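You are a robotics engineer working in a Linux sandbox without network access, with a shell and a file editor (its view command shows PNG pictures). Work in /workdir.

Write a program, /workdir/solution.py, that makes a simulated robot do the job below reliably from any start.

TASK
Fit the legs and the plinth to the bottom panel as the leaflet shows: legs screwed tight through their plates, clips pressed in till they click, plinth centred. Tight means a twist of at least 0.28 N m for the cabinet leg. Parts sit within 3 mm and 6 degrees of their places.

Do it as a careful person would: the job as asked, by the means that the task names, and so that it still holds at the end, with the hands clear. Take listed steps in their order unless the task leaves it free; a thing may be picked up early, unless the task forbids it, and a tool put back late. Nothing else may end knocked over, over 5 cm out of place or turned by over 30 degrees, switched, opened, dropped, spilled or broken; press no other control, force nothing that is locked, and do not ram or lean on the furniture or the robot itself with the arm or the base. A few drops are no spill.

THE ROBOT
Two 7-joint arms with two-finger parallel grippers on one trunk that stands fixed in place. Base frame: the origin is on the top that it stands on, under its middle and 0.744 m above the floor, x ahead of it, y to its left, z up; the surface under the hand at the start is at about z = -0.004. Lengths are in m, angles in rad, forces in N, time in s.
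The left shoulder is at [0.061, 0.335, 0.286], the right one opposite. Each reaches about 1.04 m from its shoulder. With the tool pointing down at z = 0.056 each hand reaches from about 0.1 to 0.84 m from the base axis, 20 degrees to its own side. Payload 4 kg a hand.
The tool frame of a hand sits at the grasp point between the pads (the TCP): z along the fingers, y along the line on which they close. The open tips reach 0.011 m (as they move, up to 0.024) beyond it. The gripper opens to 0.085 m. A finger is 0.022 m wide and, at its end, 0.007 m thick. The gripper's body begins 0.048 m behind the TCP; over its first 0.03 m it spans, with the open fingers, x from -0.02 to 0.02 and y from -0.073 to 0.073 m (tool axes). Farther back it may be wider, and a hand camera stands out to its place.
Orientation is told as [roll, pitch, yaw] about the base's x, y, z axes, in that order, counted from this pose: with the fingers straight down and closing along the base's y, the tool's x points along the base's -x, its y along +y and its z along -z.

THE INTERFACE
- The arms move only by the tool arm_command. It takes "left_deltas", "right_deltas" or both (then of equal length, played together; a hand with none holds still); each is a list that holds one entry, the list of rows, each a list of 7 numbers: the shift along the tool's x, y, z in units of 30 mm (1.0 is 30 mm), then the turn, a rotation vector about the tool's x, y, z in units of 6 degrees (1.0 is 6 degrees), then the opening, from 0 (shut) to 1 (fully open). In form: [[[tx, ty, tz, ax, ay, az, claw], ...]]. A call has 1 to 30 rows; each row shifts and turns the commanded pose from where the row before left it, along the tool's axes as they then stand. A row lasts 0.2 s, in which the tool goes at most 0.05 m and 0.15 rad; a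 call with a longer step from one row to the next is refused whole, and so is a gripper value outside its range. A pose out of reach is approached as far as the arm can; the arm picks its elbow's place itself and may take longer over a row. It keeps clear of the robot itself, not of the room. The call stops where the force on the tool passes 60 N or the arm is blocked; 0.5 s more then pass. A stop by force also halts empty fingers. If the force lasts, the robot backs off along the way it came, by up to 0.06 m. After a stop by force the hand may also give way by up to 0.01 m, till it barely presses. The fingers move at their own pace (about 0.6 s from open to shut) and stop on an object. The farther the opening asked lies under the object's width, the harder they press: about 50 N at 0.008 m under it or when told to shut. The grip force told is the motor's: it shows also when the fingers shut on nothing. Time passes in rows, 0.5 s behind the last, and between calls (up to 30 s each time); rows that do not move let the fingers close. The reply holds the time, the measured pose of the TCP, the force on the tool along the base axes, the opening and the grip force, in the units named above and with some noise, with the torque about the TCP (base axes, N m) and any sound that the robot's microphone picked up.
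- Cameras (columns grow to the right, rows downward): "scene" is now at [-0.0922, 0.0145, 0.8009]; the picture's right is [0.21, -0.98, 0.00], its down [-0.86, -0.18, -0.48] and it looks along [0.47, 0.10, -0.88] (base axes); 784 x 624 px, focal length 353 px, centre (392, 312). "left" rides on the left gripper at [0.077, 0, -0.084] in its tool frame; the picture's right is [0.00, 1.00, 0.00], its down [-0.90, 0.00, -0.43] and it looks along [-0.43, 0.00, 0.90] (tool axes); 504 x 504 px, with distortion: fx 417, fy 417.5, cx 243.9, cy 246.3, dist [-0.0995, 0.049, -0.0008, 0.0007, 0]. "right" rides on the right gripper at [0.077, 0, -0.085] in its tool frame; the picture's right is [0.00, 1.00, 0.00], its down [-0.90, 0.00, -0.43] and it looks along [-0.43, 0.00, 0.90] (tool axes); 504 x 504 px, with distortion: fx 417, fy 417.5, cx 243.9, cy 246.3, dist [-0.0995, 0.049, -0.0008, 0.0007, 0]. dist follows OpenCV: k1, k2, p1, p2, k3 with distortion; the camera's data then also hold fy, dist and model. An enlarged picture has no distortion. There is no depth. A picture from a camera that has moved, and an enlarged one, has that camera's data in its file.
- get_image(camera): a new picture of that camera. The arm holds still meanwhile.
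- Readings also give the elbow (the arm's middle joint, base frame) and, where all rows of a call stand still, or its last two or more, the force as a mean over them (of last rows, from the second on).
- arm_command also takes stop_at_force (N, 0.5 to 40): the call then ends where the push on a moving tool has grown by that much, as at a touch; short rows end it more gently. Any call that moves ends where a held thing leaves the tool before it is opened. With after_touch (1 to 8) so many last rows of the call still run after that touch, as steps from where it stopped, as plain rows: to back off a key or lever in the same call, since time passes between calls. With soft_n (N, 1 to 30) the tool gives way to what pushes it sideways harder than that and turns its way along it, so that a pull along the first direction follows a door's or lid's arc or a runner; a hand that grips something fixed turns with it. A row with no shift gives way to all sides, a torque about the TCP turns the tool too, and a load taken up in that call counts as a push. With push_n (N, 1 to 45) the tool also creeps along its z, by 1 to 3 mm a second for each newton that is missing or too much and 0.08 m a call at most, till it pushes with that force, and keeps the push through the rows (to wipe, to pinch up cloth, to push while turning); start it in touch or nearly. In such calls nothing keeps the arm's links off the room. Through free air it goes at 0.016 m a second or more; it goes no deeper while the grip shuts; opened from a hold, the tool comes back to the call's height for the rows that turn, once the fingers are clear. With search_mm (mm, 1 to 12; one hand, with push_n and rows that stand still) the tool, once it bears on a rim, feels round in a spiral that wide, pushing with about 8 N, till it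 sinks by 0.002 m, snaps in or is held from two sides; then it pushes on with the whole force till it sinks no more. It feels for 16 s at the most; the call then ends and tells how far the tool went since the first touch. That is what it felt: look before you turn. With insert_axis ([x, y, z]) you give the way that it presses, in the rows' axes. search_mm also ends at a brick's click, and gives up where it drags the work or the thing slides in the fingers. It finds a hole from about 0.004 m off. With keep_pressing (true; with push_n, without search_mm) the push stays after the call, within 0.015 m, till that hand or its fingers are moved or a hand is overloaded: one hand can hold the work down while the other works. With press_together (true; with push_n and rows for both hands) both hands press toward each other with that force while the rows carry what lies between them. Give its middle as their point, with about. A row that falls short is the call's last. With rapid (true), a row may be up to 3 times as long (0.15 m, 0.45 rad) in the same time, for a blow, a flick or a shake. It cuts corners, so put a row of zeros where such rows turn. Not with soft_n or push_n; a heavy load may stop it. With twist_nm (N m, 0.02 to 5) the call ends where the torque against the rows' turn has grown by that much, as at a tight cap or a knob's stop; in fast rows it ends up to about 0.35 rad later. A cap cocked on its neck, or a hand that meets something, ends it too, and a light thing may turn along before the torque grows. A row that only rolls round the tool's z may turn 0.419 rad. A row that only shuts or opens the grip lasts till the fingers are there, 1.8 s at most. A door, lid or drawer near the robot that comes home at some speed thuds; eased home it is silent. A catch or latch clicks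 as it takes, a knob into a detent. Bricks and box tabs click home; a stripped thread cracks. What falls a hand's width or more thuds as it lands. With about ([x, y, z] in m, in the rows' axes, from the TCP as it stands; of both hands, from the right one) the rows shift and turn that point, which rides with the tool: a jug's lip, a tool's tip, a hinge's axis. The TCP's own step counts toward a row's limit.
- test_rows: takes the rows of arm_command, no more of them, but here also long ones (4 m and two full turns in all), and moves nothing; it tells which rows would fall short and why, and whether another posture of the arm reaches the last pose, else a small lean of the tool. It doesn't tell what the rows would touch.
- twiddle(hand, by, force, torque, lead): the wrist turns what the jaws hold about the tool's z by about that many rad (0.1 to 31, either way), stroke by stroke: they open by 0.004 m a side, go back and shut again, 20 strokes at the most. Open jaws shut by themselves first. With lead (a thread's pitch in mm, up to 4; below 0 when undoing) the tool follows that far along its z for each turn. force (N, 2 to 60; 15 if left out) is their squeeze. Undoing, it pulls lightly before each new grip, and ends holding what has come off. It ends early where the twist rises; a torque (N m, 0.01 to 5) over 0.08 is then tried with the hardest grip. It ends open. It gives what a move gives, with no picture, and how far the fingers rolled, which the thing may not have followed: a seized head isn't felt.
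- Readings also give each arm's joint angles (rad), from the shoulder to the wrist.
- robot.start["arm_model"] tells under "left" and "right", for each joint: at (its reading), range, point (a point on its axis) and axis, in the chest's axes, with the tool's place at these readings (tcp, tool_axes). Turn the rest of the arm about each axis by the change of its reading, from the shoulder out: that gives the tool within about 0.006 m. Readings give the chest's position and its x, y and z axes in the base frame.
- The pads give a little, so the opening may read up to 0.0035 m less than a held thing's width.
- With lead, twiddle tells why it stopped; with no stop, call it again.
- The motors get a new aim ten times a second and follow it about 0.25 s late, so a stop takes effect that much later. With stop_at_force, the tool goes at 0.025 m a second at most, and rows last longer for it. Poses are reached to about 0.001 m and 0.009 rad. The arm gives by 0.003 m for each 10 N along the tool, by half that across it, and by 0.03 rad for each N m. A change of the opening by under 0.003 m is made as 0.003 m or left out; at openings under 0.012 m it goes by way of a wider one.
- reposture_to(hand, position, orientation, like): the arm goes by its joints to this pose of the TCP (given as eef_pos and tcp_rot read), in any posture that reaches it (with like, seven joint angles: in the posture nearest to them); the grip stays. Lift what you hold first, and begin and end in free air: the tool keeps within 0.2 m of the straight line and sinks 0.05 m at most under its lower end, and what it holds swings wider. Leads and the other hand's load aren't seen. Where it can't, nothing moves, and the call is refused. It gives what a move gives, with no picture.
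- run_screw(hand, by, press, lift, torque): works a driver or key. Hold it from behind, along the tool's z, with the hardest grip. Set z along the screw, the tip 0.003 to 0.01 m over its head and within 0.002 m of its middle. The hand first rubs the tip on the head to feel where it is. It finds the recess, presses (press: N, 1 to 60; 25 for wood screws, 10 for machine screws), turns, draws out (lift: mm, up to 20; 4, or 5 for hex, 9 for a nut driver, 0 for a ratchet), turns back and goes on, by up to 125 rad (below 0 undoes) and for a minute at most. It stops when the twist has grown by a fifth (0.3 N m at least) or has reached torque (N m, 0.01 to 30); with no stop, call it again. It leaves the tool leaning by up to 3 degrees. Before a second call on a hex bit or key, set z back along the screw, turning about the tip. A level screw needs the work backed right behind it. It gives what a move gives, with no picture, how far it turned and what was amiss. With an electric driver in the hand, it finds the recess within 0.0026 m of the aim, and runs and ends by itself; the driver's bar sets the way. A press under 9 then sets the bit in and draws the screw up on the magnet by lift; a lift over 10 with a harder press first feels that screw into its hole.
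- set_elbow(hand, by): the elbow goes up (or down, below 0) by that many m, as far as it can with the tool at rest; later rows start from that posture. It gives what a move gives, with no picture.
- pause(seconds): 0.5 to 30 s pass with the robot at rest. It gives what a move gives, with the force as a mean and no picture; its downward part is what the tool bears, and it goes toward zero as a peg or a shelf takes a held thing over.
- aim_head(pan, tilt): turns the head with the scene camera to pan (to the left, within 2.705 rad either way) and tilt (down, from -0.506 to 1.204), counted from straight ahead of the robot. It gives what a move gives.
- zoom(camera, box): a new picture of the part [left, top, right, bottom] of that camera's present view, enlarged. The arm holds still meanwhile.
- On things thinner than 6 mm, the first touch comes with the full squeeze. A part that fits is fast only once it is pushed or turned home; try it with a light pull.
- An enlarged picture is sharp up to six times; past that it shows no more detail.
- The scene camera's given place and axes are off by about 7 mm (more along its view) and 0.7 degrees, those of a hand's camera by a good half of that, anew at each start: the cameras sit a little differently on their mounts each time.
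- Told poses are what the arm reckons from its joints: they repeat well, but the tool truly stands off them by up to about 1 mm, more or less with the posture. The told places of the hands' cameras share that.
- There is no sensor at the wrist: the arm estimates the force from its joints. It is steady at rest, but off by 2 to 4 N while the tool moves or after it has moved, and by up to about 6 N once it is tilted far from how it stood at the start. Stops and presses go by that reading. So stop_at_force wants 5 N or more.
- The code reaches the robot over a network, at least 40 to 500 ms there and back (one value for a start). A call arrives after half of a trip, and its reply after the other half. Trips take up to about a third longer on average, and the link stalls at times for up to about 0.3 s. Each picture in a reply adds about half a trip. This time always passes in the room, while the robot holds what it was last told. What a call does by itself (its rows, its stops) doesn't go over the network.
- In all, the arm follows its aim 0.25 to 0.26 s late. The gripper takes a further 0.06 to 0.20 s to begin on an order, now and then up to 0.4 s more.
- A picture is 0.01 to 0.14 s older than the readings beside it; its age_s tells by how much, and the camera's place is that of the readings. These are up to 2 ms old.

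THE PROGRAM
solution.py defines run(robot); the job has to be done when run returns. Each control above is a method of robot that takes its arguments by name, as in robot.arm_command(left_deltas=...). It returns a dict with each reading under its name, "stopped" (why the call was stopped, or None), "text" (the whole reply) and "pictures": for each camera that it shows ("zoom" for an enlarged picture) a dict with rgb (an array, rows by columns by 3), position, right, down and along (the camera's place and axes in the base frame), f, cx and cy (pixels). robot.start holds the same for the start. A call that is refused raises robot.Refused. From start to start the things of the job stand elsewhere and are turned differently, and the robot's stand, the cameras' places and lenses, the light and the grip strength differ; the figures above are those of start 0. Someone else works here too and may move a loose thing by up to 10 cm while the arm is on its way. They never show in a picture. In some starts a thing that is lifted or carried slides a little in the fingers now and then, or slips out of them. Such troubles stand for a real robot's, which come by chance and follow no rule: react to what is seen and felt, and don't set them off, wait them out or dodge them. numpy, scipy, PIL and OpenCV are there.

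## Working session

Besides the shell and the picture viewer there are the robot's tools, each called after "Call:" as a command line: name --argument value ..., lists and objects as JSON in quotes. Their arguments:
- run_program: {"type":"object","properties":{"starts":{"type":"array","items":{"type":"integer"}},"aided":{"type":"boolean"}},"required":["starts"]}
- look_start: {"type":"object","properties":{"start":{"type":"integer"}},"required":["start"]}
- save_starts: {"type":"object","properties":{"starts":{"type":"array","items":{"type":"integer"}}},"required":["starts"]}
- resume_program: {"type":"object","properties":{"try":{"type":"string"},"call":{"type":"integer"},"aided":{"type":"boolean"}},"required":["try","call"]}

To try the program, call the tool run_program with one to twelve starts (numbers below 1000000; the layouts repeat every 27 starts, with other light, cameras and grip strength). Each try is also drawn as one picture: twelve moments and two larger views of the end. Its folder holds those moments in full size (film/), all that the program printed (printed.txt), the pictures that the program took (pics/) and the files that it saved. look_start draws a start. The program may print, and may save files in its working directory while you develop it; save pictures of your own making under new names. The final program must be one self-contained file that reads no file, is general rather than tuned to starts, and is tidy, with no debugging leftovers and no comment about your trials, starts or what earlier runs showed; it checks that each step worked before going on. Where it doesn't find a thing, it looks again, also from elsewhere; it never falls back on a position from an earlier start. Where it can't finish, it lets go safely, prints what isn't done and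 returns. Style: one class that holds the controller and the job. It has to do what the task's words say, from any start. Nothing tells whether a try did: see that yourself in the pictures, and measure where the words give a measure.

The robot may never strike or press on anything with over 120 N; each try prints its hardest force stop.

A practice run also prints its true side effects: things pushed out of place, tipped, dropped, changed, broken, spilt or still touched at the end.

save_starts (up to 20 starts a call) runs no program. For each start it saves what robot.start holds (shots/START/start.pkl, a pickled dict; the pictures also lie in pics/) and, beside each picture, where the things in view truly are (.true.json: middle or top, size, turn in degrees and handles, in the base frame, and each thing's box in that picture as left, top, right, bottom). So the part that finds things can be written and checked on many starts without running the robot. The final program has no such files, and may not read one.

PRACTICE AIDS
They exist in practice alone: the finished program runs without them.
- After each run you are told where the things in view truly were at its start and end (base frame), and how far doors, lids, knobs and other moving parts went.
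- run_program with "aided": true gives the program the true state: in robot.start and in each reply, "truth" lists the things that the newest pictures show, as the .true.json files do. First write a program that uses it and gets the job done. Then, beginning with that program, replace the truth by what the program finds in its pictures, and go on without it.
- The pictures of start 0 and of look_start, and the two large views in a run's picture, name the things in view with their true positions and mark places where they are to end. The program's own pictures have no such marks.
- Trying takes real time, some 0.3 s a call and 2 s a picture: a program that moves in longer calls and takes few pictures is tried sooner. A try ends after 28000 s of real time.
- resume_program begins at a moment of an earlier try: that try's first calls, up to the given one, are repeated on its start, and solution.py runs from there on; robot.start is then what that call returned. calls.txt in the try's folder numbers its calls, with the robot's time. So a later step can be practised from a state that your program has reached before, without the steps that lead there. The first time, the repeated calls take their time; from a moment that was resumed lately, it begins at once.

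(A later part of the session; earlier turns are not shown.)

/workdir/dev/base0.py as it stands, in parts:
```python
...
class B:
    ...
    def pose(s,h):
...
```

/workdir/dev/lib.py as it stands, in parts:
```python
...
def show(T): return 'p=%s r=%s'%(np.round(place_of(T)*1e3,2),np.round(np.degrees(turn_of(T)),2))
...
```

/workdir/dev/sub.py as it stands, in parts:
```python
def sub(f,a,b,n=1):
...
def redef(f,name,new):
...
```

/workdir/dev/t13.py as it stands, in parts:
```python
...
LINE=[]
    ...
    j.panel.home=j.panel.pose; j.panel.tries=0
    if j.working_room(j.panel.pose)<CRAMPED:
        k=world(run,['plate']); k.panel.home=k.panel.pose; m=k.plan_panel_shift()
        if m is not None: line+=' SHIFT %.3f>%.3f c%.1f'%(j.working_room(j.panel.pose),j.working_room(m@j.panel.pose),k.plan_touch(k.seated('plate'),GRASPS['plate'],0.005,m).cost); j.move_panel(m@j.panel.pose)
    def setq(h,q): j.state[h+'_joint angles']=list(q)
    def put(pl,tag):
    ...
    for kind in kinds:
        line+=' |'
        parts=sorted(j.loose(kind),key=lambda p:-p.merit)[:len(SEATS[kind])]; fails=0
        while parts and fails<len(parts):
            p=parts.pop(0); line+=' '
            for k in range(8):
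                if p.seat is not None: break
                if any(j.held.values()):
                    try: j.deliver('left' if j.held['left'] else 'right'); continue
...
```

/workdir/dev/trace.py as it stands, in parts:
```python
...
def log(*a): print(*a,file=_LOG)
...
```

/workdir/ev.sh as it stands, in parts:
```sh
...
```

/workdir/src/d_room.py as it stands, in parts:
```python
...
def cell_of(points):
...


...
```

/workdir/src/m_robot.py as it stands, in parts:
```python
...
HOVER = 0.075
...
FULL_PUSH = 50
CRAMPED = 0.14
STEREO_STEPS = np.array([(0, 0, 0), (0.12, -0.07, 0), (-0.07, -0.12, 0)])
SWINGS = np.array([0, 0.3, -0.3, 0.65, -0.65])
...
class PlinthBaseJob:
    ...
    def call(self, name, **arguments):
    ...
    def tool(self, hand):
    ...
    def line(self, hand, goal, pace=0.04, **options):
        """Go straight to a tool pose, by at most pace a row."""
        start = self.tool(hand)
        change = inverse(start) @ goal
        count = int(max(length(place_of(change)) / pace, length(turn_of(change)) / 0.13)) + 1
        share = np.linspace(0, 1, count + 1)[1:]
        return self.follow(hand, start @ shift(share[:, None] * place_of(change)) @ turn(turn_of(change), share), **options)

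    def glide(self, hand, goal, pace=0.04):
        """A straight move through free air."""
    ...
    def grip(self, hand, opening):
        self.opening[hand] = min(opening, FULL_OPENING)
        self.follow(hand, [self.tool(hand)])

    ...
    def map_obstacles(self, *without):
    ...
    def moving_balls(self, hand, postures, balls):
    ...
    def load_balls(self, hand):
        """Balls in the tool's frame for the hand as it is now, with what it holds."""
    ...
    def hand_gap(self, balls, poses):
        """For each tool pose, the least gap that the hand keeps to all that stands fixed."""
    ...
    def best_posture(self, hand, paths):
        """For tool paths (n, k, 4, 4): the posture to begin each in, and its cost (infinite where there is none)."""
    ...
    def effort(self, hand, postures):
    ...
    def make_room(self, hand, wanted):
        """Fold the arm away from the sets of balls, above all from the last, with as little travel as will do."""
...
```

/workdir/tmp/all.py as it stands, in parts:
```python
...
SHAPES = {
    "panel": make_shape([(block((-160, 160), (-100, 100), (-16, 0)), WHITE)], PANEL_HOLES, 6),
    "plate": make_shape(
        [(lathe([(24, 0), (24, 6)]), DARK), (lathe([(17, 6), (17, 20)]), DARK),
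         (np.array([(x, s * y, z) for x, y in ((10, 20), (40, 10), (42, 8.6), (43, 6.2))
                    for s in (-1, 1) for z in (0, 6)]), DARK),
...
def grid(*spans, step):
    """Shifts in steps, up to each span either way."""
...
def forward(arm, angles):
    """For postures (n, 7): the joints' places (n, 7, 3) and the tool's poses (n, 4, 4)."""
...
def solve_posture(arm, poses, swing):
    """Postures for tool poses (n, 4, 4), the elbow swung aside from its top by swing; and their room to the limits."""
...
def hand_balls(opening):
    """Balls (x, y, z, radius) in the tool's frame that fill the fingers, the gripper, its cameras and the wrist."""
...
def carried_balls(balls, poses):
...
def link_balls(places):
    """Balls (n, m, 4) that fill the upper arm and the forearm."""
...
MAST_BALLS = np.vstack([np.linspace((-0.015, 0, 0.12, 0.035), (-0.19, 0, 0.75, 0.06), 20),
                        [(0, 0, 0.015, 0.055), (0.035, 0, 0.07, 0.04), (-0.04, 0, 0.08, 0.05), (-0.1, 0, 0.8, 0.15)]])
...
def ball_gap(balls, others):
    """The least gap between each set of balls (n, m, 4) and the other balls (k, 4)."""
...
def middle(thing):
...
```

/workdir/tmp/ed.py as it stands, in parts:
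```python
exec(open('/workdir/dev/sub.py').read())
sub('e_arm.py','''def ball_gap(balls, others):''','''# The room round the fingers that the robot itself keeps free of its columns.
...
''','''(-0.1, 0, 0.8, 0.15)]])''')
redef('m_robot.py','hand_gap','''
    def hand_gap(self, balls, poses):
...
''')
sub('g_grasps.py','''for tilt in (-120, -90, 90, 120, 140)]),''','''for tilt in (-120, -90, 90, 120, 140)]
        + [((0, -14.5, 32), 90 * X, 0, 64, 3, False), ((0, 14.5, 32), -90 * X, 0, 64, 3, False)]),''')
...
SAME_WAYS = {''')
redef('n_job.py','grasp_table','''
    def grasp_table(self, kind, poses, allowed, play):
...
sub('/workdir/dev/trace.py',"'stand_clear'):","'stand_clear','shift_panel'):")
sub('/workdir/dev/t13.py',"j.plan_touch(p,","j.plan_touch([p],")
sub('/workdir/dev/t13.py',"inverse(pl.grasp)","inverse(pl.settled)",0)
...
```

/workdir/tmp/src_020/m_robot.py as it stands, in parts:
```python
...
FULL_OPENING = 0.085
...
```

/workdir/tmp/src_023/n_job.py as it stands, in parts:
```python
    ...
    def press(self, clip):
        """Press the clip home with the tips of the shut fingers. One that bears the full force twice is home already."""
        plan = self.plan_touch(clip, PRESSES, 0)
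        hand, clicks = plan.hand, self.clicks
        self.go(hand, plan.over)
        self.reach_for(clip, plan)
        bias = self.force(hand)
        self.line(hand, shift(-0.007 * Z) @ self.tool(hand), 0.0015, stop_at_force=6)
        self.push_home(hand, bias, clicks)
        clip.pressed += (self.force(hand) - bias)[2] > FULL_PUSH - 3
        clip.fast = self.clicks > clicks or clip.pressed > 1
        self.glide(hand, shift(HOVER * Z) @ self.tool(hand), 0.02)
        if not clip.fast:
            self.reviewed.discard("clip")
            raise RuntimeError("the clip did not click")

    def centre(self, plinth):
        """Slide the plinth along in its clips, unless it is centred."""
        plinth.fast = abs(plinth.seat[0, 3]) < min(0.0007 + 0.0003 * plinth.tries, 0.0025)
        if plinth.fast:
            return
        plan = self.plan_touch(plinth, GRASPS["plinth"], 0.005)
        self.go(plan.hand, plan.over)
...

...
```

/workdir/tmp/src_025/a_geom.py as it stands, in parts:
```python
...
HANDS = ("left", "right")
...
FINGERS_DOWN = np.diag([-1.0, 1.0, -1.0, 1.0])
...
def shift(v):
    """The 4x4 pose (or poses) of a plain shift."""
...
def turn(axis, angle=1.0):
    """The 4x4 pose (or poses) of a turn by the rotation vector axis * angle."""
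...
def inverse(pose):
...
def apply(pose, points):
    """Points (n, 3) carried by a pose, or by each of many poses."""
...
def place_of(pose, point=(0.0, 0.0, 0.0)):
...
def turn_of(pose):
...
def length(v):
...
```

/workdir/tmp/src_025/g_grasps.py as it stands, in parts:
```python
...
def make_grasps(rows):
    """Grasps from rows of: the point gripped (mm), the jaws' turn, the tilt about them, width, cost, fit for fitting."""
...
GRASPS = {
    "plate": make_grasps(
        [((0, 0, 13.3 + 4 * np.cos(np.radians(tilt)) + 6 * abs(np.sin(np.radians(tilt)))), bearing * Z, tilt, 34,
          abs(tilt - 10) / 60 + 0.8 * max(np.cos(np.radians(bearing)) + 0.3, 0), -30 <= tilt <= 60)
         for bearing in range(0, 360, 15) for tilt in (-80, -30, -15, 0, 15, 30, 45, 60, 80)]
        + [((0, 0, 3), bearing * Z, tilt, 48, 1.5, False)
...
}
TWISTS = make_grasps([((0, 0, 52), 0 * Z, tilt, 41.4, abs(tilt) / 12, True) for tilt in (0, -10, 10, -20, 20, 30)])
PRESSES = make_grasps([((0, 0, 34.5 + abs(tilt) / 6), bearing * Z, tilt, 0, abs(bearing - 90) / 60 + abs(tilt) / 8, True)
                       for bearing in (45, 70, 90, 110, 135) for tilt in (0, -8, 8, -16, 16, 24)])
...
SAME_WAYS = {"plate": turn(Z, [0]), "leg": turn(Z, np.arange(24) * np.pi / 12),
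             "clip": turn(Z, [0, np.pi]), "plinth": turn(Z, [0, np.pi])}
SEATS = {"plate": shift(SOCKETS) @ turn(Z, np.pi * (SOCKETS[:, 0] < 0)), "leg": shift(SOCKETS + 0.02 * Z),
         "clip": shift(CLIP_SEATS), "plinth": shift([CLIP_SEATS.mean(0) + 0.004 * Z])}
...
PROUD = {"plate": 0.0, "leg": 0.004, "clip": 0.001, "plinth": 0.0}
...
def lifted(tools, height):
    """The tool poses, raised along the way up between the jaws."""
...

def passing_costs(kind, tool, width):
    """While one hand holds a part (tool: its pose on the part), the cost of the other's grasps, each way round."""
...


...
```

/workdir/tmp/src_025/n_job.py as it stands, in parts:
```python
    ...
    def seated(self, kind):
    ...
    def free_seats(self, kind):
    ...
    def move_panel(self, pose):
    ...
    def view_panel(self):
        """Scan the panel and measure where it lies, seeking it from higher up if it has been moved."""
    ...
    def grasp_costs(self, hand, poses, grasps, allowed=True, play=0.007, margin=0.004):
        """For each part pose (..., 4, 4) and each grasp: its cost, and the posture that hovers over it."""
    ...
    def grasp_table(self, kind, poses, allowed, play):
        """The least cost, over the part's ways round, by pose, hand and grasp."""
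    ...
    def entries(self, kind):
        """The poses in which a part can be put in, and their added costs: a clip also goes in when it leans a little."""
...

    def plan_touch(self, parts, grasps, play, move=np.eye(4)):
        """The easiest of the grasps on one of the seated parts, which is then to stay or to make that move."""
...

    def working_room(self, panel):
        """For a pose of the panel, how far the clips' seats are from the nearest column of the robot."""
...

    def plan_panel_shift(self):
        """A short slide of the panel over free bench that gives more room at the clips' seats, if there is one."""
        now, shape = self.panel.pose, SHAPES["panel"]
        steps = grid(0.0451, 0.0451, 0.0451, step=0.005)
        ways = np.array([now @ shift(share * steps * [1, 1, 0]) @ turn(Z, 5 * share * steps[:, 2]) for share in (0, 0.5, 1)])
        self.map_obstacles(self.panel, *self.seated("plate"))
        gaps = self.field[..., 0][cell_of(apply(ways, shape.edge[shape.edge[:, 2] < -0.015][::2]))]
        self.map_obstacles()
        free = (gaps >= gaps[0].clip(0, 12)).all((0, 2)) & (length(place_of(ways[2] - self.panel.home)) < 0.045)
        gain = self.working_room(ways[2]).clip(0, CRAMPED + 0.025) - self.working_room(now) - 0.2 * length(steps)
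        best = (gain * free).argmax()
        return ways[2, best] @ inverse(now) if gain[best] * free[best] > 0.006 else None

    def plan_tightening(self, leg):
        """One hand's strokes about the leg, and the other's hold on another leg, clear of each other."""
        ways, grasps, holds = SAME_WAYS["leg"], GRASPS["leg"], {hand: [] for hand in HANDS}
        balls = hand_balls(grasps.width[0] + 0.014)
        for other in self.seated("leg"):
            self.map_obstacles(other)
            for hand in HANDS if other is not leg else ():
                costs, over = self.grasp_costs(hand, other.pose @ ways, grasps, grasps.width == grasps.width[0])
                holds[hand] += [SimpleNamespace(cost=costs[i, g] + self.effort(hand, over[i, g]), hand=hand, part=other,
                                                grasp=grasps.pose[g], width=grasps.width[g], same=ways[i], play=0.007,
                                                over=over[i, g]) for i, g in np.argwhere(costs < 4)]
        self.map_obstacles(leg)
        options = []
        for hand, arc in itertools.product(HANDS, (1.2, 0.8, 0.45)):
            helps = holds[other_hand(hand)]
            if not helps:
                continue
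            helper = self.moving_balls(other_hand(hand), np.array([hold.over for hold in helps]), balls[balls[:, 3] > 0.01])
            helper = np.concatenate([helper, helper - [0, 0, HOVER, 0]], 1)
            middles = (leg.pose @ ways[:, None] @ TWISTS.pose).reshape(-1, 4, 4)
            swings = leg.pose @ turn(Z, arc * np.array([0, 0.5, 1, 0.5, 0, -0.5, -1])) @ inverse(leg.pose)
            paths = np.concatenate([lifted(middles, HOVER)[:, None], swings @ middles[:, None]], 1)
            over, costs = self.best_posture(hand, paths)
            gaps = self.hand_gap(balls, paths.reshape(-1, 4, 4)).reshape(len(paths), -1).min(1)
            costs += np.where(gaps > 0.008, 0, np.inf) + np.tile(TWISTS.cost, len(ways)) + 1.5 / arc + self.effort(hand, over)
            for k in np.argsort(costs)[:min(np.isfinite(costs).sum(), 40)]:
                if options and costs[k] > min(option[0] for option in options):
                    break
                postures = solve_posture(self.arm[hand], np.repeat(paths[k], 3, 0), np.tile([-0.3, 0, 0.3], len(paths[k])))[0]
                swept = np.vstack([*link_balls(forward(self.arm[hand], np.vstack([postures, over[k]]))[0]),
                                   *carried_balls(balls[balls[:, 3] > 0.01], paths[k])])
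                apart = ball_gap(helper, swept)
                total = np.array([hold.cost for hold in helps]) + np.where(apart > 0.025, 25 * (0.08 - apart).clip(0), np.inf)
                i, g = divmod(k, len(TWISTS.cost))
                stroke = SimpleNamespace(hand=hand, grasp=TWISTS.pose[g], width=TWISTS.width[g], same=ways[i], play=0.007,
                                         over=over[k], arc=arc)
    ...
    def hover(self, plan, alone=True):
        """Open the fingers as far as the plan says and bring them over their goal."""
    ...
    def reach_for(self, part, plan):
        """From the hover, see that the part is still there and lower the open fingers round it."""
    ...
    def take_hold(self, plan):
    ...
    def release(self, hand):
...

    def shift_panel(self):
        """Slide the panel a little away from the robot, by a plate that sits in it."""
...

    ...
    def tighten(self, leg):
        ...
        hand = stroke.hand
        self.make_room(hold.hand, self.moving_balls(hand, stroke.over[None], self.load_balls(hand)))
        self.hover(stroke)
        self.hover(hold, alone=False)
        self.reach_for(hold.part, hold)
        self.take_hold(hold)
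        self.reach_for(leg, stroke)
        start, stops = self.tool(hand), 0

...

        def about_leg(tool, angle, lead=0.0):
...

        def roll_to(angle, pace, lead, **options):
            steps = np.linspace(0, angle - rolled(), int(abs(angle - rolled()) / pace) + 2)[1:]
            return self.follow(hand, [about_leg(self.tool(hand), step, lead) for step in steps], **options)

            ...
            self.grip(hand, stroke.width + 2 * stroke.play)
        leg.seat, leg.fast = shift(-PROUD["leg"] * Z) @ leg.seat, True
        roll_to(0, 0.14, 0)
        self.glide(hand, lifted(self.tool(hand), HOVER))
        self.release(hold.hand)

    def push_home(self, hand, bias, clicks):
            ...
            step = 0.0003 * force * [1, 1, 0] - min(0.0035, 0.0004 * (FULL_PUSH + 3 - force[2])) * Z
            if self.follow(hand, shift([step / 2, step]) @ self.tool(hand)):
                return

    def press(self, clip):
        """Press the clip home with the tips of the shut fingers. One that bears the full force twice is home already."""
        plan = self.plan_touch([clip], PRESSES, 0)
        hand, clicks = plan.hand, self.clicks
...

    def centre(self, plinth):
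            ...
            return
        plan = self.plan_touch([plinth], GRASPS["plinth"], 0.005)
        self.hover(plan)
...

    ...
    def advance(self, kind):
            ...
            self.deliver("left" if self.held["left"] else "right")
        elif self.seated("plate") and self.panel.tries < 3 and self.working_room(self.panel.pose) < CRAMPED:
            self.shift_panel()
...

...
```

View /workdir/tmp/a.png

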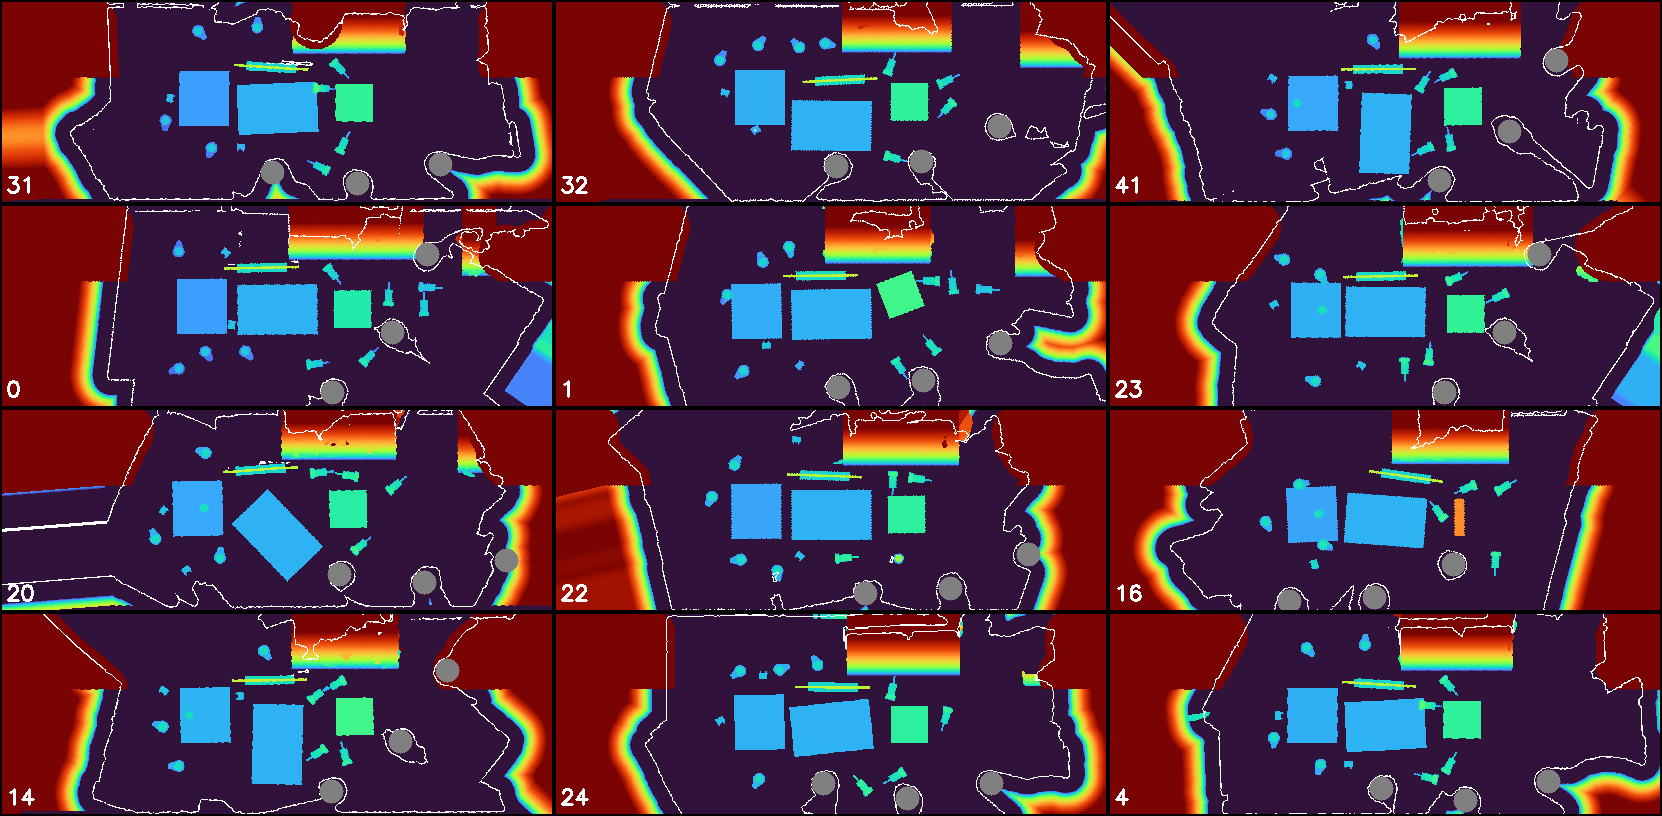

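```bash
cd /workdir && export OMP_NUM_THREADS=1 && python3 - <<'E'
exec(open('dev/sub.py').read())
redef('m_robot.py','follow','''
    def rows(self, hand, poses):
        claw = min(self.opening[hand] / FULL_OPENING, 1.0)
        return [[*map(float, place_of(step) / 0.03), *map(float, turn_of(step) / np.radians(6)), float(claw)]
                for step in inverse(np.array([self.tool(hand), *poses[:-1]])) @ poses]

    def follow(self, ways, **options):
        """Take each hand through its poses, one in each row; returns why the move was stopped, if so."""
        rows = {hand + "_deltas": self.rows(hand, poses) for hand, poses in ways.items()}
        for first in range(0, max(map(len, rows.values())), 30):
            reply = self.call("arm_command", **{name: [rows[name][first:first + 30]] for name in rows}, **options)
            if reply["stopped"]:
                return reply["stopped"]
        return None
''')
sub('m_robot.py','self.follow(hand, start @ shift(share[:, None] * place_of(change)) @ turn(turn_of(change), share), **options)','self.follow({hand: start @ shift(share[:, None] * place_of(change)) @ turn(turn_of(change), share)}, **options)')
sub('m_robot.py','self.follow(hand, [self.tool(hand)])','self.follow({hand: [self.tool(hand)]})')
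sub('n_job.py','self.follow(hand, [about_leg(self.tool(hand), step, lead) for step in steps], **options)','self.follow({hand: [about_leg(self.tool(hand), step, lead) for step in steps]}, **options)')
sub('n_job.py','self.follow(hand, shift([step / 2, step]) @ self.tool(hand))','self.follow({hand: shift([step / 2, step]) @ self.tool(hand)})')
sub('m_robot.py','CRAMPED = 0.14\n','CRAMPED = 4.0\n')
redef('n_job.py','plan_touch','''
    def find_holds(self, part, grasps, play, move=np.eye(4)):
        """The ways, easiest first, to put a hand to a seated part, which is then to stay or to make that move."""
        self.map_obstacles(part)
        ways, holds = SAME_WAYS[part.kind], []
        for hand in HANDS:
            costs, over = self.grasp_costs(hand, np.array([part.pose, move @ part.pose])[:, None] @ ways, grasps, True, play)
            costs = costs.mean(0) + grasps.cost + self.effort(hand, over[0])
            holds += [SimpleNamespace(cost=costs[i, g], hand=hand, part=part, grasp=grasps.pose[g], width=grasps.width[g],
                                      same=ways[i], play=play, over=over[0, i, g]) for i, g in np.argwhere(costs < np.inf)]
        self.map_obstacles()
        return sorted(holds, key=lambda hold: hold.cost)

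    def plan_touch(self, part, grasps, play):
        holds = self.find_holds(part, grasps, play)
        if not holds:
            raise RuntimeError(f"the {part.kind} is out of reach")
        return holds[0]

    def holding_balls(self, holds):
        """For each of one hand's holds, the balls that the arm fills while it hovers and while it holds."""
        balls = hand_balls(holds[0].width + 2 * holds[0].play)
        balls = self.moving_balls(holds[0].hand, np.array([hold.over for hold in holds]), balls[balls[:, 3] > 0.01])
        return np.concatenate([balls, balls - [0, 0, HOVER, 0]], 1)
''')
redef('n_job.py','working_room','''
    def clip_strain(self, panel):
        """With the panel in that pose, what it costs to reach the worst of the clips' free seats."""
        now = self.panel.pose
        self.move_panel(panel)
        self.map_obstacles()
        poses, extra = self.entries("clip")
        costs = self.grasp_table("clip", poses, GRASPS["clip"].final, 0.003).min((1, 2)) + extra
        self.move_panel(now)
        return costs.reshape(len(self.free_seats("clip")), -1).min(1).max()
''')
redef('n_job.py','plan_panel_shift','''
    def plan_panel_shift(self):
        """A short slide of the panel over free bench that gives more room at the clips' seats, if they lack it."""
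        now, shape = self.panel.pose, SHAPES["panel"]
        least, best = self.clip_strain(now) - 0.5, None
        if least < CRAMPED:
            return None
        steps = grid(0.0451, 0.0451, 0.0451, step=0.005)
        ways = np.array([now @ shift(share * steps * [1, 1, 0]) @ turn(Z, 5 * share * steps[:, 2]) for share in (0, 0.5, 1)])
        self.map_obstacles(self.panel, *(thing for thing in self.things if thing.seat is not None))
        gaps = self.field[..., 0][cell_of(apply(ways, shape.edge[shape.edge[:, 2] < -0.015][::2]))]
        strayed = inverse(self.panel.home) @ ways[2]
        free = (gaps >= gaps[0].clip(0, 12)).all((0, 2)) & (length(place_of(strayed)) < 0.0451) & (strayed[:, 0, 0] > 0.95)
        columns = np.array([arm.points[0, :2] for arm in self.arm.values()] + [MAST_BALLS[0, :2]])
        room = length(apply(ways[2], place_of(self.free_seats("clip")))[..., None, :2] - columns).min((1, 2))
        for k in np.flatnonzero(free)[np.argsort((0.2 * length(steps) - room.clip(0, 0.17))[free])[:40]]:
            strain = self.clip_strain(ways[2, k]) + 20 * length(steps[k])
            if strain < least:
                least, best = strain, ways[2, k] @ inverse(now)
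        log('shift', least, best is not None and show(inverse(now) @ best @ now))
        return best

    def plan_sliding(self, move):
        """Both hands' holds on two of the legs, clear of each other, for sliding the panel by that move."""
        holds = [hold for leg in self.seated("leg") for hold in self.find_holds(leg, LEG_HOLDS, 0.007, move)]
        lefts, rights = ([hold for hold in holds if hold.hand == hand] for hand in HANDS)
        options = []
        if lefts and rights:
            balls, costs = self.holding_balls(rights), np.array([hold.cost for hold in rights])
            for left in sorted(lefts, key=lambda hold: hold.cost)[::len(lefts) // 60 + 1]:
                total = left.cost + costs + crowding(ball_gap(balls, self.holding_balls([left])[0]))
                options.append((total.min(), left, rights[total.argmin()]))
        cost, *pair = min(options, key=lambda option: option[0], default=(np.inf,))
        if cost == np.inf:
            raise RuntimeError("no way to slide the panel with both hands")
        log('slide %.1f' % cost, length(middle(pair[0].part) - middle(pair[1].part)))
        return pair
''')
redef('n_job.py','plan_tightening','''
    def plan_tightening(self, leg):
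        """One hand's strokes about the leg, and the other's hold on another leg, clear of each other."""
        holds = [hold for other in self.seated("leg") if other is not leg for hold in self.find_holds(other, LEG_HOLDS, 0.007)]
        ways, balls, options = SAME_WAYS["leg"], hand_balls(TWISTS.width[0] + 0.014), []
        self.map_obstacles(leg)
        for hand, arc in itertools.product(HANDS, (1.2, 0.8, 0.45)):
            helps = [hold for hold in holds if hold.hand != hand]
            if not helps:
                continue
            helper = self.holding_balls(helps)
            middles = (leg.pose @ ways[:, None] @ TWISTS.pose).reshape(-1, 4, 4)
            swings = leg.pose @ turn(Z, arc * np.array([0, 0.5, 1, 0.5, 0, -0.5, -1])) @ inverse(leg.pose)
            paths = np.concatenate([lifted(middles, HOVER)[:, None], swings @ middles[:, None]], 1)
            over, costs = self.best_posture(hand, paths)
            gaps = self.hand_gap(balls, paths.reshape(-1, 4, 4)).reshape(len(paths), -1).min(1)
            costs += np.where(gaps > 0.008, 0, np.inf) + np.tile(TWISTS.cost, len(ways)) + 1.5 / arc + self.effort(hand, over)
            for k in np.argsort(costs)[:min(np.isfinite(costs).sum(), 40)]:
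                if options and costs[k] > min(option[0] for option in options):
                    break
                postures = solve_posture(self.arm[hand], np.repeat(paths[k], 3, 0), np.tile([-0.3, 0, 0.3], len(paths[k])))[0]
                swept = np.vstack([*link_balls(forward(self.arm[hand], np.vstack([postures, over[k]]))[0]),
                                   *carried_balls(balls[balls[:, 3] > 0.01], paths[k])])
                total = np.array([hold.cost for hold in helps]) + crowding(ball_gap(helper, swept))
                i, g = divmod(k, len(TWISTS.cost))
                stroke = SimpleNamespace(hand=hand, part=leg, grasp=TWISTS.pose[g], width=TWISTS.width[g], same=ways[i],
                                         play=0.007, over=over[k], arc=arc)
                options.append((costs[k] + total.min(), stroke, helps[total.argmin()]))
        self.map_obstacles()
        cost, stroke, hold = min(options, key=lambda option: option[0], default=(np.inf, None, None))
        if cost == np.inf:
            raise RuntimeError("no way to hold the panel and turn the leg")
        log('twist %.1f' % cost, stroke.hand, stroke.arc, show(stroke.grasp @ FINGERS_DOWN), 'hold', show(hold.grasp @ FINGERS_DOWN), length(middle(hold.part) - middle(leg)))
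        return stroke, hold
''')
redef('n_job.py','shift_panel','''
    def reach_with_both(self, first, second):
        """Take hold of a part with the first plan's hand, and lower the other's open fingers round its part."""
        self.make_room(first.hand, self.moving_balls(second.hand, second.over[None], self.load_balls(second.hand)))
        self.hover(second)
        self.hover(first, alone=False)
        self.reach_for(first.part, first)
        self.take_hold(first)
        self.reach_for(second.part, second)

    def shift_panel(self):
        """If the clips' seats are cramped, slide the panel a little by two legs, which are then to be tightened again."""
        self.panel.tries += 1
        move = self.plan_panel_shift()
        if move is None:
            self.panel.tries = MOST_SHIFTS
            return
        holds = self.plan_sliding(move)
        self.reach_with_both(*holds)
        self.take_hold(holds[1])
        steps = partway(self.panel.pose, move @ self.panel.pose, 14) @ inverse(self.panel.pose)
        for hold in holds:
            hold.part.fast = False
        if not self.follow({hand: steps @ self.tool(hand) for hand in HANDS}, stop_at_force=25):
            self.move_panel(move @ self.panel.pose)
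        self.panel.share = 0
        for hand in HANDS:
            self.release(hand)
        self.view_panel()
''')
sub('n_job.py','''        self.make_room(hold.hand, self.moving_balls(hand, stroke.over[None], self.load_balls(hand)))
        self.hover(stroke)
        self.hover(hold, alone=False)
        self.reach_for(hold.part, hold)
        self.take_hold(hold)
        self.reach_for(leg, stroke)
''','''        self.reach_with_both(hold, stroke)
''')
sub('n_job.py','''        leg.seat, leg.fast = shift(-PROUD["leg"] * Z) @ leg.seat, True
        roll_to(0, 0.14, 0)
        self.glide(hand, lifted(self.tool(hand), HOVER))
        self.release(hold.hand)
''','''        leg.seat, leg.fast = shift((SEATS["leg"][0] - leg.seat)[2, 3] * Z) @ leg.seat, True
        roll_to(0, 0.14, 0)
        self.glide(hand, lifted(self.tool(hand), HOVER))
        self.release(hold.hand)
        self.view_panel()
''')
sub('n_job.py','self.plan_touch([clip], PRESSES, 0)','self.plan_touch(clip, PRESSES, 0)')
sub('n_job.py','self.plan_touch([plinth], GRASPS','self.plan_touch(plinth, GRASPS')
sub('n_job.py','''        elif self.seated("plate") and self.panel.tries < 3 and self.working_room(self.panel.pose) < CRAMPED:''','''        elif kind == "clip" and len(self.free_seats(kind)) and self.panel.tries < MOST_SHIFTS:''')
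sub('m_robot.py','CRAMPED = 4.0\n','CRAMPED = 3.5\nMOST_SHIFTS = 4\n')
sub('m_robot.py','''        share = np.linspace(0, 1, count + 1)[1:]
        return self.follow({hand: start @ shift(share[:, None] * place_of(change)) @ turn(turn_of(change), share)}, **options)''','''        return self.follow({hand: partway(start, goal, count)}, **options)''')
sub('g_grasps.py','''TWISTS = ''','''LEG_HOLDS = make_grasps([((0, 0, 57), 0 * Z, tilt, 41.4, abs(tilt) / 100, True) for tilt in range(-70, 71, 10)])
TWISTS = ''')
sub('g_grasps.py','''def passing_costs(''','''def crowding(apart):
    """The cost of working with that gap between the arms."""
    return np.where(apart > 0.025, 25 * (0.08 - apart).clip(0), np.inf)


def passing_costs(''')
E
cat src/a_geom.py; grep -n "tries" src/*.py
```

```text
import functools
import itertools
from types import SimpleNamespace

import cv2
import numpy as np
from scipy.ndimage import distance_transform_edt
from scipy.sparse.csgraph import dijkstra
from scipy.spatial import ConvexHull
from scipy.spatial.transform import Rotation

HANDS = ("left", "right")
X, Y, Z = np.eye(3)
FINGERS_DOWN = np.diag([-1.0, 1.0, -1.0, 1.0])


# ---------------------------------------------------------------- poses

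def unit(v):
    return v / np.maximum(np.linalg.norm(v, axis=-1, keepdims=True), 1e-12)


def shift(v):
    """The 4x4 pose (or poses) of a plain shift."""
    v = np.asarray(v, float)
    pose = np.tile(np.eye(4), v.shape[:-1] + (1, 1))
    pose[..., :3, 3] = v
    return pose


def turn(axis, angle=1.0):
    """The 4x4 pose (or poses) of a turn by the rotation vector axis * angle."""
    vectors = np.asarray(angle, float)[..., None] * axis
    pose = np.tile(np.eye(4), vectors.shape[:-1] + (1, 1))
    matrices = Rotation.from_rotvec(vectors.reshape(-1, 3)).as_matrix()
    pose[..., :3, :3] = matrices.reshape(vectors.shape[:-1] + (3, 3))
    return pose


def inverse(pose):
    return np.linalg.inv(pose)


def apply(pose, points):
    """Points (n, 3) carried by a pose, or by each of many poses."""
    return points @ np.swapaxes(pose[..., :3, :3], -1, -2) + pose[..., None, :3, 3]


def place_of(pose, point=(0.0, 0.0, 0.0)):
    return pose[..., :3, :3] @ np.asarray(point, float) + pose[..., :3, 3]


def turn_of(pose):
    return Rotation.from_matrix(pose[..., :3, :3]).as_rotvec()


def heading(v):
    return np.arctan2(v[..., 1], v[..., 0])


def wrap(angle):
    return (angle + np.pi) % (2 * np.pi) - np.pi


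def length(v):
    return np.linalg.norm(v, axis=-1)
src/f_find.py:22:    return SimpleNamespace(kind=kind, pose=pose, share=share, merit=merit, seat=None, fast=False, tries=0, turned=0.0, pressed=0)
src/f_find.py:236:def part_near(kinds, spot, views, top, tries):
src/f_find.py:237:    guesses = sorted([(*guess, kind) for kind in kinds for guess in guess_poses(kind, views[0], spot, top)[:tries - 1]],
src/f_find.py:239:    return max((fit_part(kind, settle_depth(SHAPES[kind], pose, views), views) for _, pose, kind in guesses[:tries]),
src/n_job.py:221:    def entries(self, kind):
src/n_job.py:229:        poses, extra = self.entries(kind)
src/n_job.py:353:        poses, extra = self.entries("clip")
src/n_job.py:471:        part = max(self.loose(kind), key=lambda part: min(part.merit, 0.8) - 0.1 * part.tries
src/n_job.py:473:        part.tries = max(part.tries, 0) + 1
src/n_job.py:546:                held.seat, held.tries = self.nearest_seat(held.kind, self.panel.pose @ seat), 0
src/n_job.py:599:        poses, extra = self.entries(held.kind)
src/n_job.py:624:        self.panel.tries += 1
src/n_job.py:627:            self.panel.tries = MOST_SHIFTS
src/n_job.py:712:        plinth.fast = abs(plinth.seat[0, 3]) < min(0.0007 + 0.0003 * plinth.tries, 0.0025)
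src/n_job.py:750:        elif kind == "clip" and len(self.free_seats(kind)) and self.panel.tries < MOST_SHIFTS:
src/n_job.py:757:            part = min((part for part in self.seated(kind) if not part.fast), key=lambda part: part.tries)
src/n_job.py:758:            part.tries += 1
src/n_job.py:771:                held.pose, held.tries, self.held[hand] = self.tool(hand) @ held.pose, -9, None
```

```bash
cd /workdir && export OMP_NUM_THREADS=1 && python3 - <<'E'
exec(open('dev/sub.py').read())
sub('a_geom.py','''def heading(v):''','''def partway(start, goal, count):
    """So many poses, evenly spread along the straight way from the start; the last is the goal."""
    change, share = inverse(start) @ goal, np.arange(1, count + 1) / count
    return start @ shift(share[:, None] * place_of(change)) @ turn(turn_of(change), share)


def heading(v):''')
sub('n_job.py','''        if move is None:
            self.panel.tries = MOST_SHIFTS
            return''','''        if move is None:
            return''')
sub('n_job.py','''        if least < CRAMPED:
            return None
''','')
sub('n_job.py','''gives more room at the clips' seats, if they lack it."""''','''gives more room at the clips' seats, if there is one."""''')
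sub('n_job.py','''"""If the clips' seats are cramped, slide the panel a little by two legs, which are then to be tightened again."""''','''"""Slide the panel a little away from the robot by two legs, which are then to be tightened again."""''')
sub('n_job.py','''        elif kind == "clip" and len(self.free_seats(kind)) and self.panel.tries < MOST_SHIFTS:''','''        elif kind == "clip" and self.panel.tries < 4 and self.clip_strain(self.panel.pose) > CRAMPED + 2 * self.mishaps:''')
sub('m_robot.py','CRAMPED = 3.5\nMOST_SHIFTS = 4\n','CRAMPED = 4.0\n')
redef('n_job.py','clip_strain','''
    def clip_strain(self, panel):
        """With the panel in that pose, what it costs to reach the worst of the clips' free seats."""
        now, count = self.panel.pose, len(self.free_seats("clip"))
        if not count:
            return 0
        self.move_panel(panel)
        self.map_obstacles()
        poses, extra = self.entries("clip")
        costs = self.grasp_table("clip", poses, GRASPS["clip"].final, 0.003).min((1, 2)) + extra
        self.move_panel(now)
        return costs.reshape(count, -1).min(1).max()
''')
s=open('dev/t13.py').read()
i=s.index("    if j.working_room"); k=s.index("    def setq")
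s=s[:i]+s[k:]
s=s.replace("        line+=' |'\n","""        line+=' |'
        if kind=='clip':
            j.move_panel(j.panel.pose@turn(Z,-0.07)); c=j.clip_strain(j.panel.pose); line+=' strain%.1f'%c
            if c>CRAMPED:
                m=j.plan_panel_shift(); line+=' '+LINE[-1][:9]+LINE[-1][LINE[-1].find('p='):]
                if m is not None: j.plan_sliding(m); line+=' '+LINE[-1][:16]; j.move_panel(m@j.panel.pose@turn(Z,-0.02)); line+=' >%.1f'%j.clip_strain(j.panel.pose)
""")
open('dev/t13.py','w').write(s)
E
(python3 dev/t13.py plate,leg,clip,plinth 4 5 14 0 16 > tmp/o1.txt 2>&1 & python3 dev/t13.py plate,leg,clip,plinth 22 24 23 20 21 > tmp/o2.txt 2>&1; wait); cat tmp/o1.txt tmp/o2.txt
```

```text
Traceback (most recent call last):
  File "/workdir/dev/t13.py", line 40, in <module>
    if kind=='clip': s=j.plan_touch([p],PRESSES,0); line+=' P%.1f'%s.cost
                       ~~~~~~~~~~~~^^^^^^^^^^^^^^^
  File "/workdir/tmp/all.py", line 1745, in plan_touch
    holds = self.find_holds(part, grasps, play)
  File "/workdir/tmp/all.py", line 1735, in find_holds
    ways, holds = SAME_WAYS[part.kind], []
                            ^^^^^^^^^
AttributeError: 'list' object has no attribute 'kind'
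Traceback (most recent call last):
  File "/workdir/dev/t13.py", line 40, in <module>
    if kind=='clip': s=j.plan_touch([p],PRESSES,0); line+=' P%.1f'%s.cost
                       ~~~~~~~~~~~~^^^^^^^^^^^^^^^
  File "/workdir/tmp/all.py", line 1745, in plan_touch
    holds = self.find_holds(part, grasps, play)
  File "/workdir/tmp/all.py", line 1735, in find_holds
    ways, holds = SAME_WAYS[part.kind], []
                            ^^^^^^^^^
AttributeError: 'list' object has no attribute 'kind'
```

```bash
cd /workdir && export OMP_NUM_THREADS=1 && sed -i 's/plan_touch(\[p\]/plan_touch(p/' dev/t13.py; (python3 dev/t13.py plate,leg,clip,plinth 4 5 14 0 16 > tmp/o1.txt 2>&1 & python3 dev/t13.py plate,leg,clip,plinth 22 24 23 20 21 > tmp/o2.txt 2>&1; wait); cat tmp/o1.txt tmp/o2.txt
```

```text
0 | l0.3w34=0.3/15 l0.5w34=0.3/30 l0.2w34=0.7/15 l0.3w34=0.5/15 | l0.5w41_4.2l0.2w41=0.3/40 l0.9w41_4.3l0.3w41=0.3/40 r1.0w41_4.4r0.2w41=0.2/40 l0.6w41=0.3/40 T1.8/l1.2/0 T1.7/l1.2/0 T1.8/l1.2/0 T1.6/r1.2/0 | strain0.0 l0.6w34H5.7=0.2/0 l1.7w34H5.8=0.1/10 P0.2 P0.2 | r0.1w10=0.1/0 31
4 | l0.4w34=0.7/15 l0.5w34=0.1/0 l0.7w34=0.3/15 l0.3w34=0.7/15 | l1.6w41_4.2l0.2w41=0.3/40 l0.6w41_4.2l0.2w41=0.3/40 r1.2w41_4.3r0.2w41=0.4/40 r2.8w41=0.2/30 T1.6/r1.2/0 T1.5/l1.2/0 T1.6/r1.2/0 T2.7/l1.2/0 | strain0.0 l0.6w34H5.7=0.3/0 l3.6w34H6.4=0.5/20 P0.2 P2.5 | r1.0w10=0.1/15 28
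5 | l0.4w34=0.4/15 r0.6w34=0.1/30 r1.2w34=0.2/15 l1.2w34=1.2/30 | l0.2w41=0.2/40 r2.2w41=0.2/40 r1.2w41=0.5/30 l0.7w41_4.2l0.3w41=0.3/40 T2.3/l1.2/0 T1.6/r1.2/0 T3.5/r0.8/-10 T4.6/l1.2/-20 | straininf shift 3.8p=[ 0. 45.  0.] r=[-0.    0.    5.73] slide 0.3 0.2240 >3.5 l2.6w34H8.0=1.8/30 l0.6w34H9.8=3.9/10 P2.9 P1.5 | l1.2w10=1.2/45 24
14 | l1.5w34=0.6/0 l0.3w34=0.2/15 l0.3w34=0.8/15 l0.5w34=0.4/30 | r0.4w41=0.2/40 l1.5w41=0.3/50 r0.5w41_4.4r0.2w41=0.2/50 r0.8w41_4.3l0.5w41=0.2/40 T1.6/r1.2/0 T2.2/l1.2/0 T4.2/l0.8/-10 T1.7/l1.2/0 | strain0.0 l2.2w31H5.7=0.3/10 l2.3w31H6.1=0.2/0 P0.1 P0.0 | r0.5w10=0.2/15 20
16 | l0.3w34=0.4/15 r1.0w34=0.6/15 l0.3w34=0.2/15 r0.3w34=0.4/15 | l1.0w41_4.2l0.3w41=0.2/40 r0.9w41_4.3l0.3w41=0.2/40 r0.8w41=0.3/40 r0.8w41=0.4/50 T1.7/l1.2/0 T2.1/r1.2/0 T1.7/l1.2/0 T3.7/r1.2/-10 | strain0.0 l1.0w34H5.7=0.1/0 P0.2 | r0.1w10=0.2/0 53
20 | l0.8w34=0.7/15 l0.3w34=0.2/15 l0.4w34=0.5/30 l0.6w34=0.9/30 | r1.3w41_4.4r0.3w41=0.7/40 l2.7w41=0.3/50 l1.0w41=0.3/50 l0.7w41_4.2l0.1w41=0.3/40 T8.3/l0.5/10 T4.8/l1.2/-10 T1.9/l1.2/0 T1.9/l1.2/0 | strain0.0 l0.5w34_5.2r1.0w34=0.5/50 l0.6w34_5.2l0.8w34=0.9/50 P2.6 P0.1 | l0.2w10=0.5/0 13
21 | l0.5w34=0.3/15 l0.6w34=0.3/15 l0.3w34=0.7/15 l1.4w34=0.7/45 | r0.6w41=0.5/50 l0.8w41=0.3/40 r0.7w41=1.0/40 r0.6w41_4.4l0.4w41=0.3/40 T6.1/r0.5/30 T1.8/l1.2/0 T4.5/l0.8/0 T1.8/l1.2/0 | strain0.0 l1.1w34=1.0/60 l3.3w31_6.5l1.3w34=1.7/60 P0.2 P0.7 | l0.3w10=0.1/0 10
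22 | l0.3w34=0.5/15 l0.3w34=0.4/15 l0.3w34=0.4/15 l0.9w34=0.7/15 | r1.7w30_4.4r0.4w41=0.2/50 l1.2w41=0.3/50 r0.4w41_4.2r0.1w41=0.3/40 l0.7w41=0.3/40 T1.7/l1.2/0 T2.4/r1.2/10 T1.8/r1.2/0 T1.7/l1.2/0 | strain0.0 l0.5w34H6.0=0.2/30 l0.5w34H5.9=0.2/10 P0.3 P1.6 | l0.5w10=0.1/15 25
23 | l0.6w34=0.3/15 l0.4w34=0.4/30 l0.9w34=0.4/15 l0.4w34=0.1/0 | l1.0w41_4.2l0.3w41=0.2/40 r0.2w41=0.2/40 l1.1w41_4.3r0.4w41=0.2/30 r0.7w41=0.2/40 T1.7/l1.2/0 T1.5/r1.2/0 T1.6/l1.2/0 T1.8/r1.2/0 | strain0.0 l0.4w34H5.8=0.1/0 l2.2w34=0.4/40 P0.2 P0.2 | l0.2w10=0.1/0 24
24 | l0.8w34=0.1/15 l0.3w34=0.5/15 r0.6w34=0.1/30 l0.6w34=0.2/15 | r1.6w41=0.2/50 r0.9w41=0.5/50 l0.7w41=0.3/30 r1.6w41=0.2/40 T1.6/r1.2/0 T1.6/r1.2/0 T1.9/l1.2/0 T4.5/l1.2/-20 | strain0.3 l0.5w34H6.1=1.1/20 l1.2w34H6.3=0.7/0 P2.5 P0.9 | r0.4w10=0.1/15 24
```

```bash
cd /workdir && ./ev.sh 025_start37 | sed -n '/^6[0-9][0-9] clip/,/^9[0-9][0-9] /p' | cut -c1-150 | head -50; grep -h "short of the part" runs/02[345]_start*/trace.txt | cut -c19- | paste -sd' ' | cut -c1-2500
```

```text
616 clip @0.071,0.048 0.66/1.16 pick l 2.4/3.0
634 clip insert (-0.1 -0.7 1.4)
650 clip @0.384,0.482 0.71/1.21 pick l 0.6/5.5
666 clip [inf 9 5] hand_over !! the clip has slid in the fingers
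671 clip [inf 9 7] hand_over
682 clip insert !! stopped (right hand): the held thing left the tool; the c
687 clip @0.217,0.031 0.18/0.18 !! the clip is not where it was
700 clip @0.173,-0.071 0.68/1.17 pick l 2.2/10.8
717 clip [inf inf 14] hand_over !! reposture_to was refused: it found no way there; nothing 
721 clip [inf inf 16] hand_over !! reposture_to was refused: it found no way there; nothing 
730 clip [inf inf 15] hand_over !! the hands did not meet
743 clip [inf inf 15] hand_over !! the hands did not meet
758 clip [inf inf 18] hand_over !! the hands did not meet
770 clip [inf inf 14] hand_over !! the hands did not meet
781 clip [inf inf 12] hand_over !! the hands did not meet
794 clip [inf inf 14] hand_over !! the hands did not meet
806 clip [inf inf 15] hand_over !! the hands did not meet
818 clip [inf inf 14] hand_over !! the hands did not meet
833 clip [inf inf 14] hand_over !! the hands did not meet
846 clip [inf inf 16] hand_over !! the clip has slid in the fingers
851 clip [inf inf 15] hand_over !! the hands did not meet
863 clip [inf inf 14] hand_over !! the hands did not meet
875 clip [inf inf 16] hand_over !! the clip has slid in the fingers
881 clip [inf inf 15] hand_over !! the hands did not meet
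892 clip [inf inf 13] hand_over !! the clip has slid in the fingers
898 clip [inf inf 13] hand_over
910 clip insert (-0.1 0.1 2.5)
p=(-0.4 -0.6 -0.4) r=(0.3 0.0 -0.3) p=(-0.7 -0.3 -0.2) r=(0.2 0.3 -0.2) p=(-0.3 -0.2 -0.0) r=(-0.2 -0.4 -0.2) p=(-1.3 0.2 -0.2) r=(0.1 0.1 0.1) p=(-0.2 0.1 0.4) r=(0.2 0.2 0.0) p=(0.2 0.8 0.1) r=(0.2 0.1 -0.4) p=(-0.1 0.6 -0.4) r=(-0.3 0.2 -0.0) p=(-0.4 -1.1 -0.6) r=(0.2 0.1 0.1) p=(0.3 -0.2 0.4) r=(-0.1 -0.1 0.3) p=(0.1 1.1 -0.3) r=(0.1 0.3 -0.0) p=(0.1 0.3 0.5) r=(0.1 0.5 0.1) p=(-0.5 0.4 -0.2) r=(0.2 0.3 0.2) p=(0.8 0.2 -0.2) r=(0.1 -0.2 0.1) p=(-0.2 -0.2 0.8) r=(-0.1 -0.1 -0.1) p=(-0.1 -0.3 -6.0) r=(0.0 -0.1 -0.0) p=(-0.2 -0.6 -6.2) r=(-0.1 -0.2 0.1) p=(-0.9 0.3 -6.6) r=(-0.3 -0.4 0.0) p=(0.8 -0.5 -8.7) r=(0.1 -0.1 -0.2) p=(-0.8 -1.2 -10.6) r=(0.2 0.0 0.2) p=(0.1 -0.1 -9.4) r=(0.3 0.1 0.0) p=(-0.1 -0.3 -8.3) r=(-0.3 0.0 0.2) p=(0.6 0.2 -8.8) r=(0.1 -0.1 -0.1) p=(-0.6 -0.4 -8.8) r=(-0.2 -0.2 -0.1) p=(0.6 0.6 -7.6) r=(0.3 0.4 0.0) p=(-0.7 -0.9 -7.4) r=(0.0 0.0 -0.2) p=(-0.2 -0.2 -8.9) r=(0.0 0.2 0.0) p=(-0.1 -0.4 -1.1) r=(0.2 0.1 0.2) p=(0.1 0.0 0.5) r=(-0.1 0.2 0.2) p=(0.1 -0.1 -0.3) r=(0.2 0.0 0.1) p=(-0.4 -0.2 -0.2) r=(0.1 -0.1 -0.1) p=(0.5 -1.3 2.0) r=(0.3 0.2 0.0) p=(-0.3 0.4 0.4) r=(-0.1 0.0 0.1) p=(-0.3 0.9 1.1) r=(-0.1 -0.1 0.1) p=(-0.2 0.6 0.0) r=(0.1 0.1 -0.0) p=(-0.5 -0.3 0.9) r=(-0.1 0.0 -0.2)
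```

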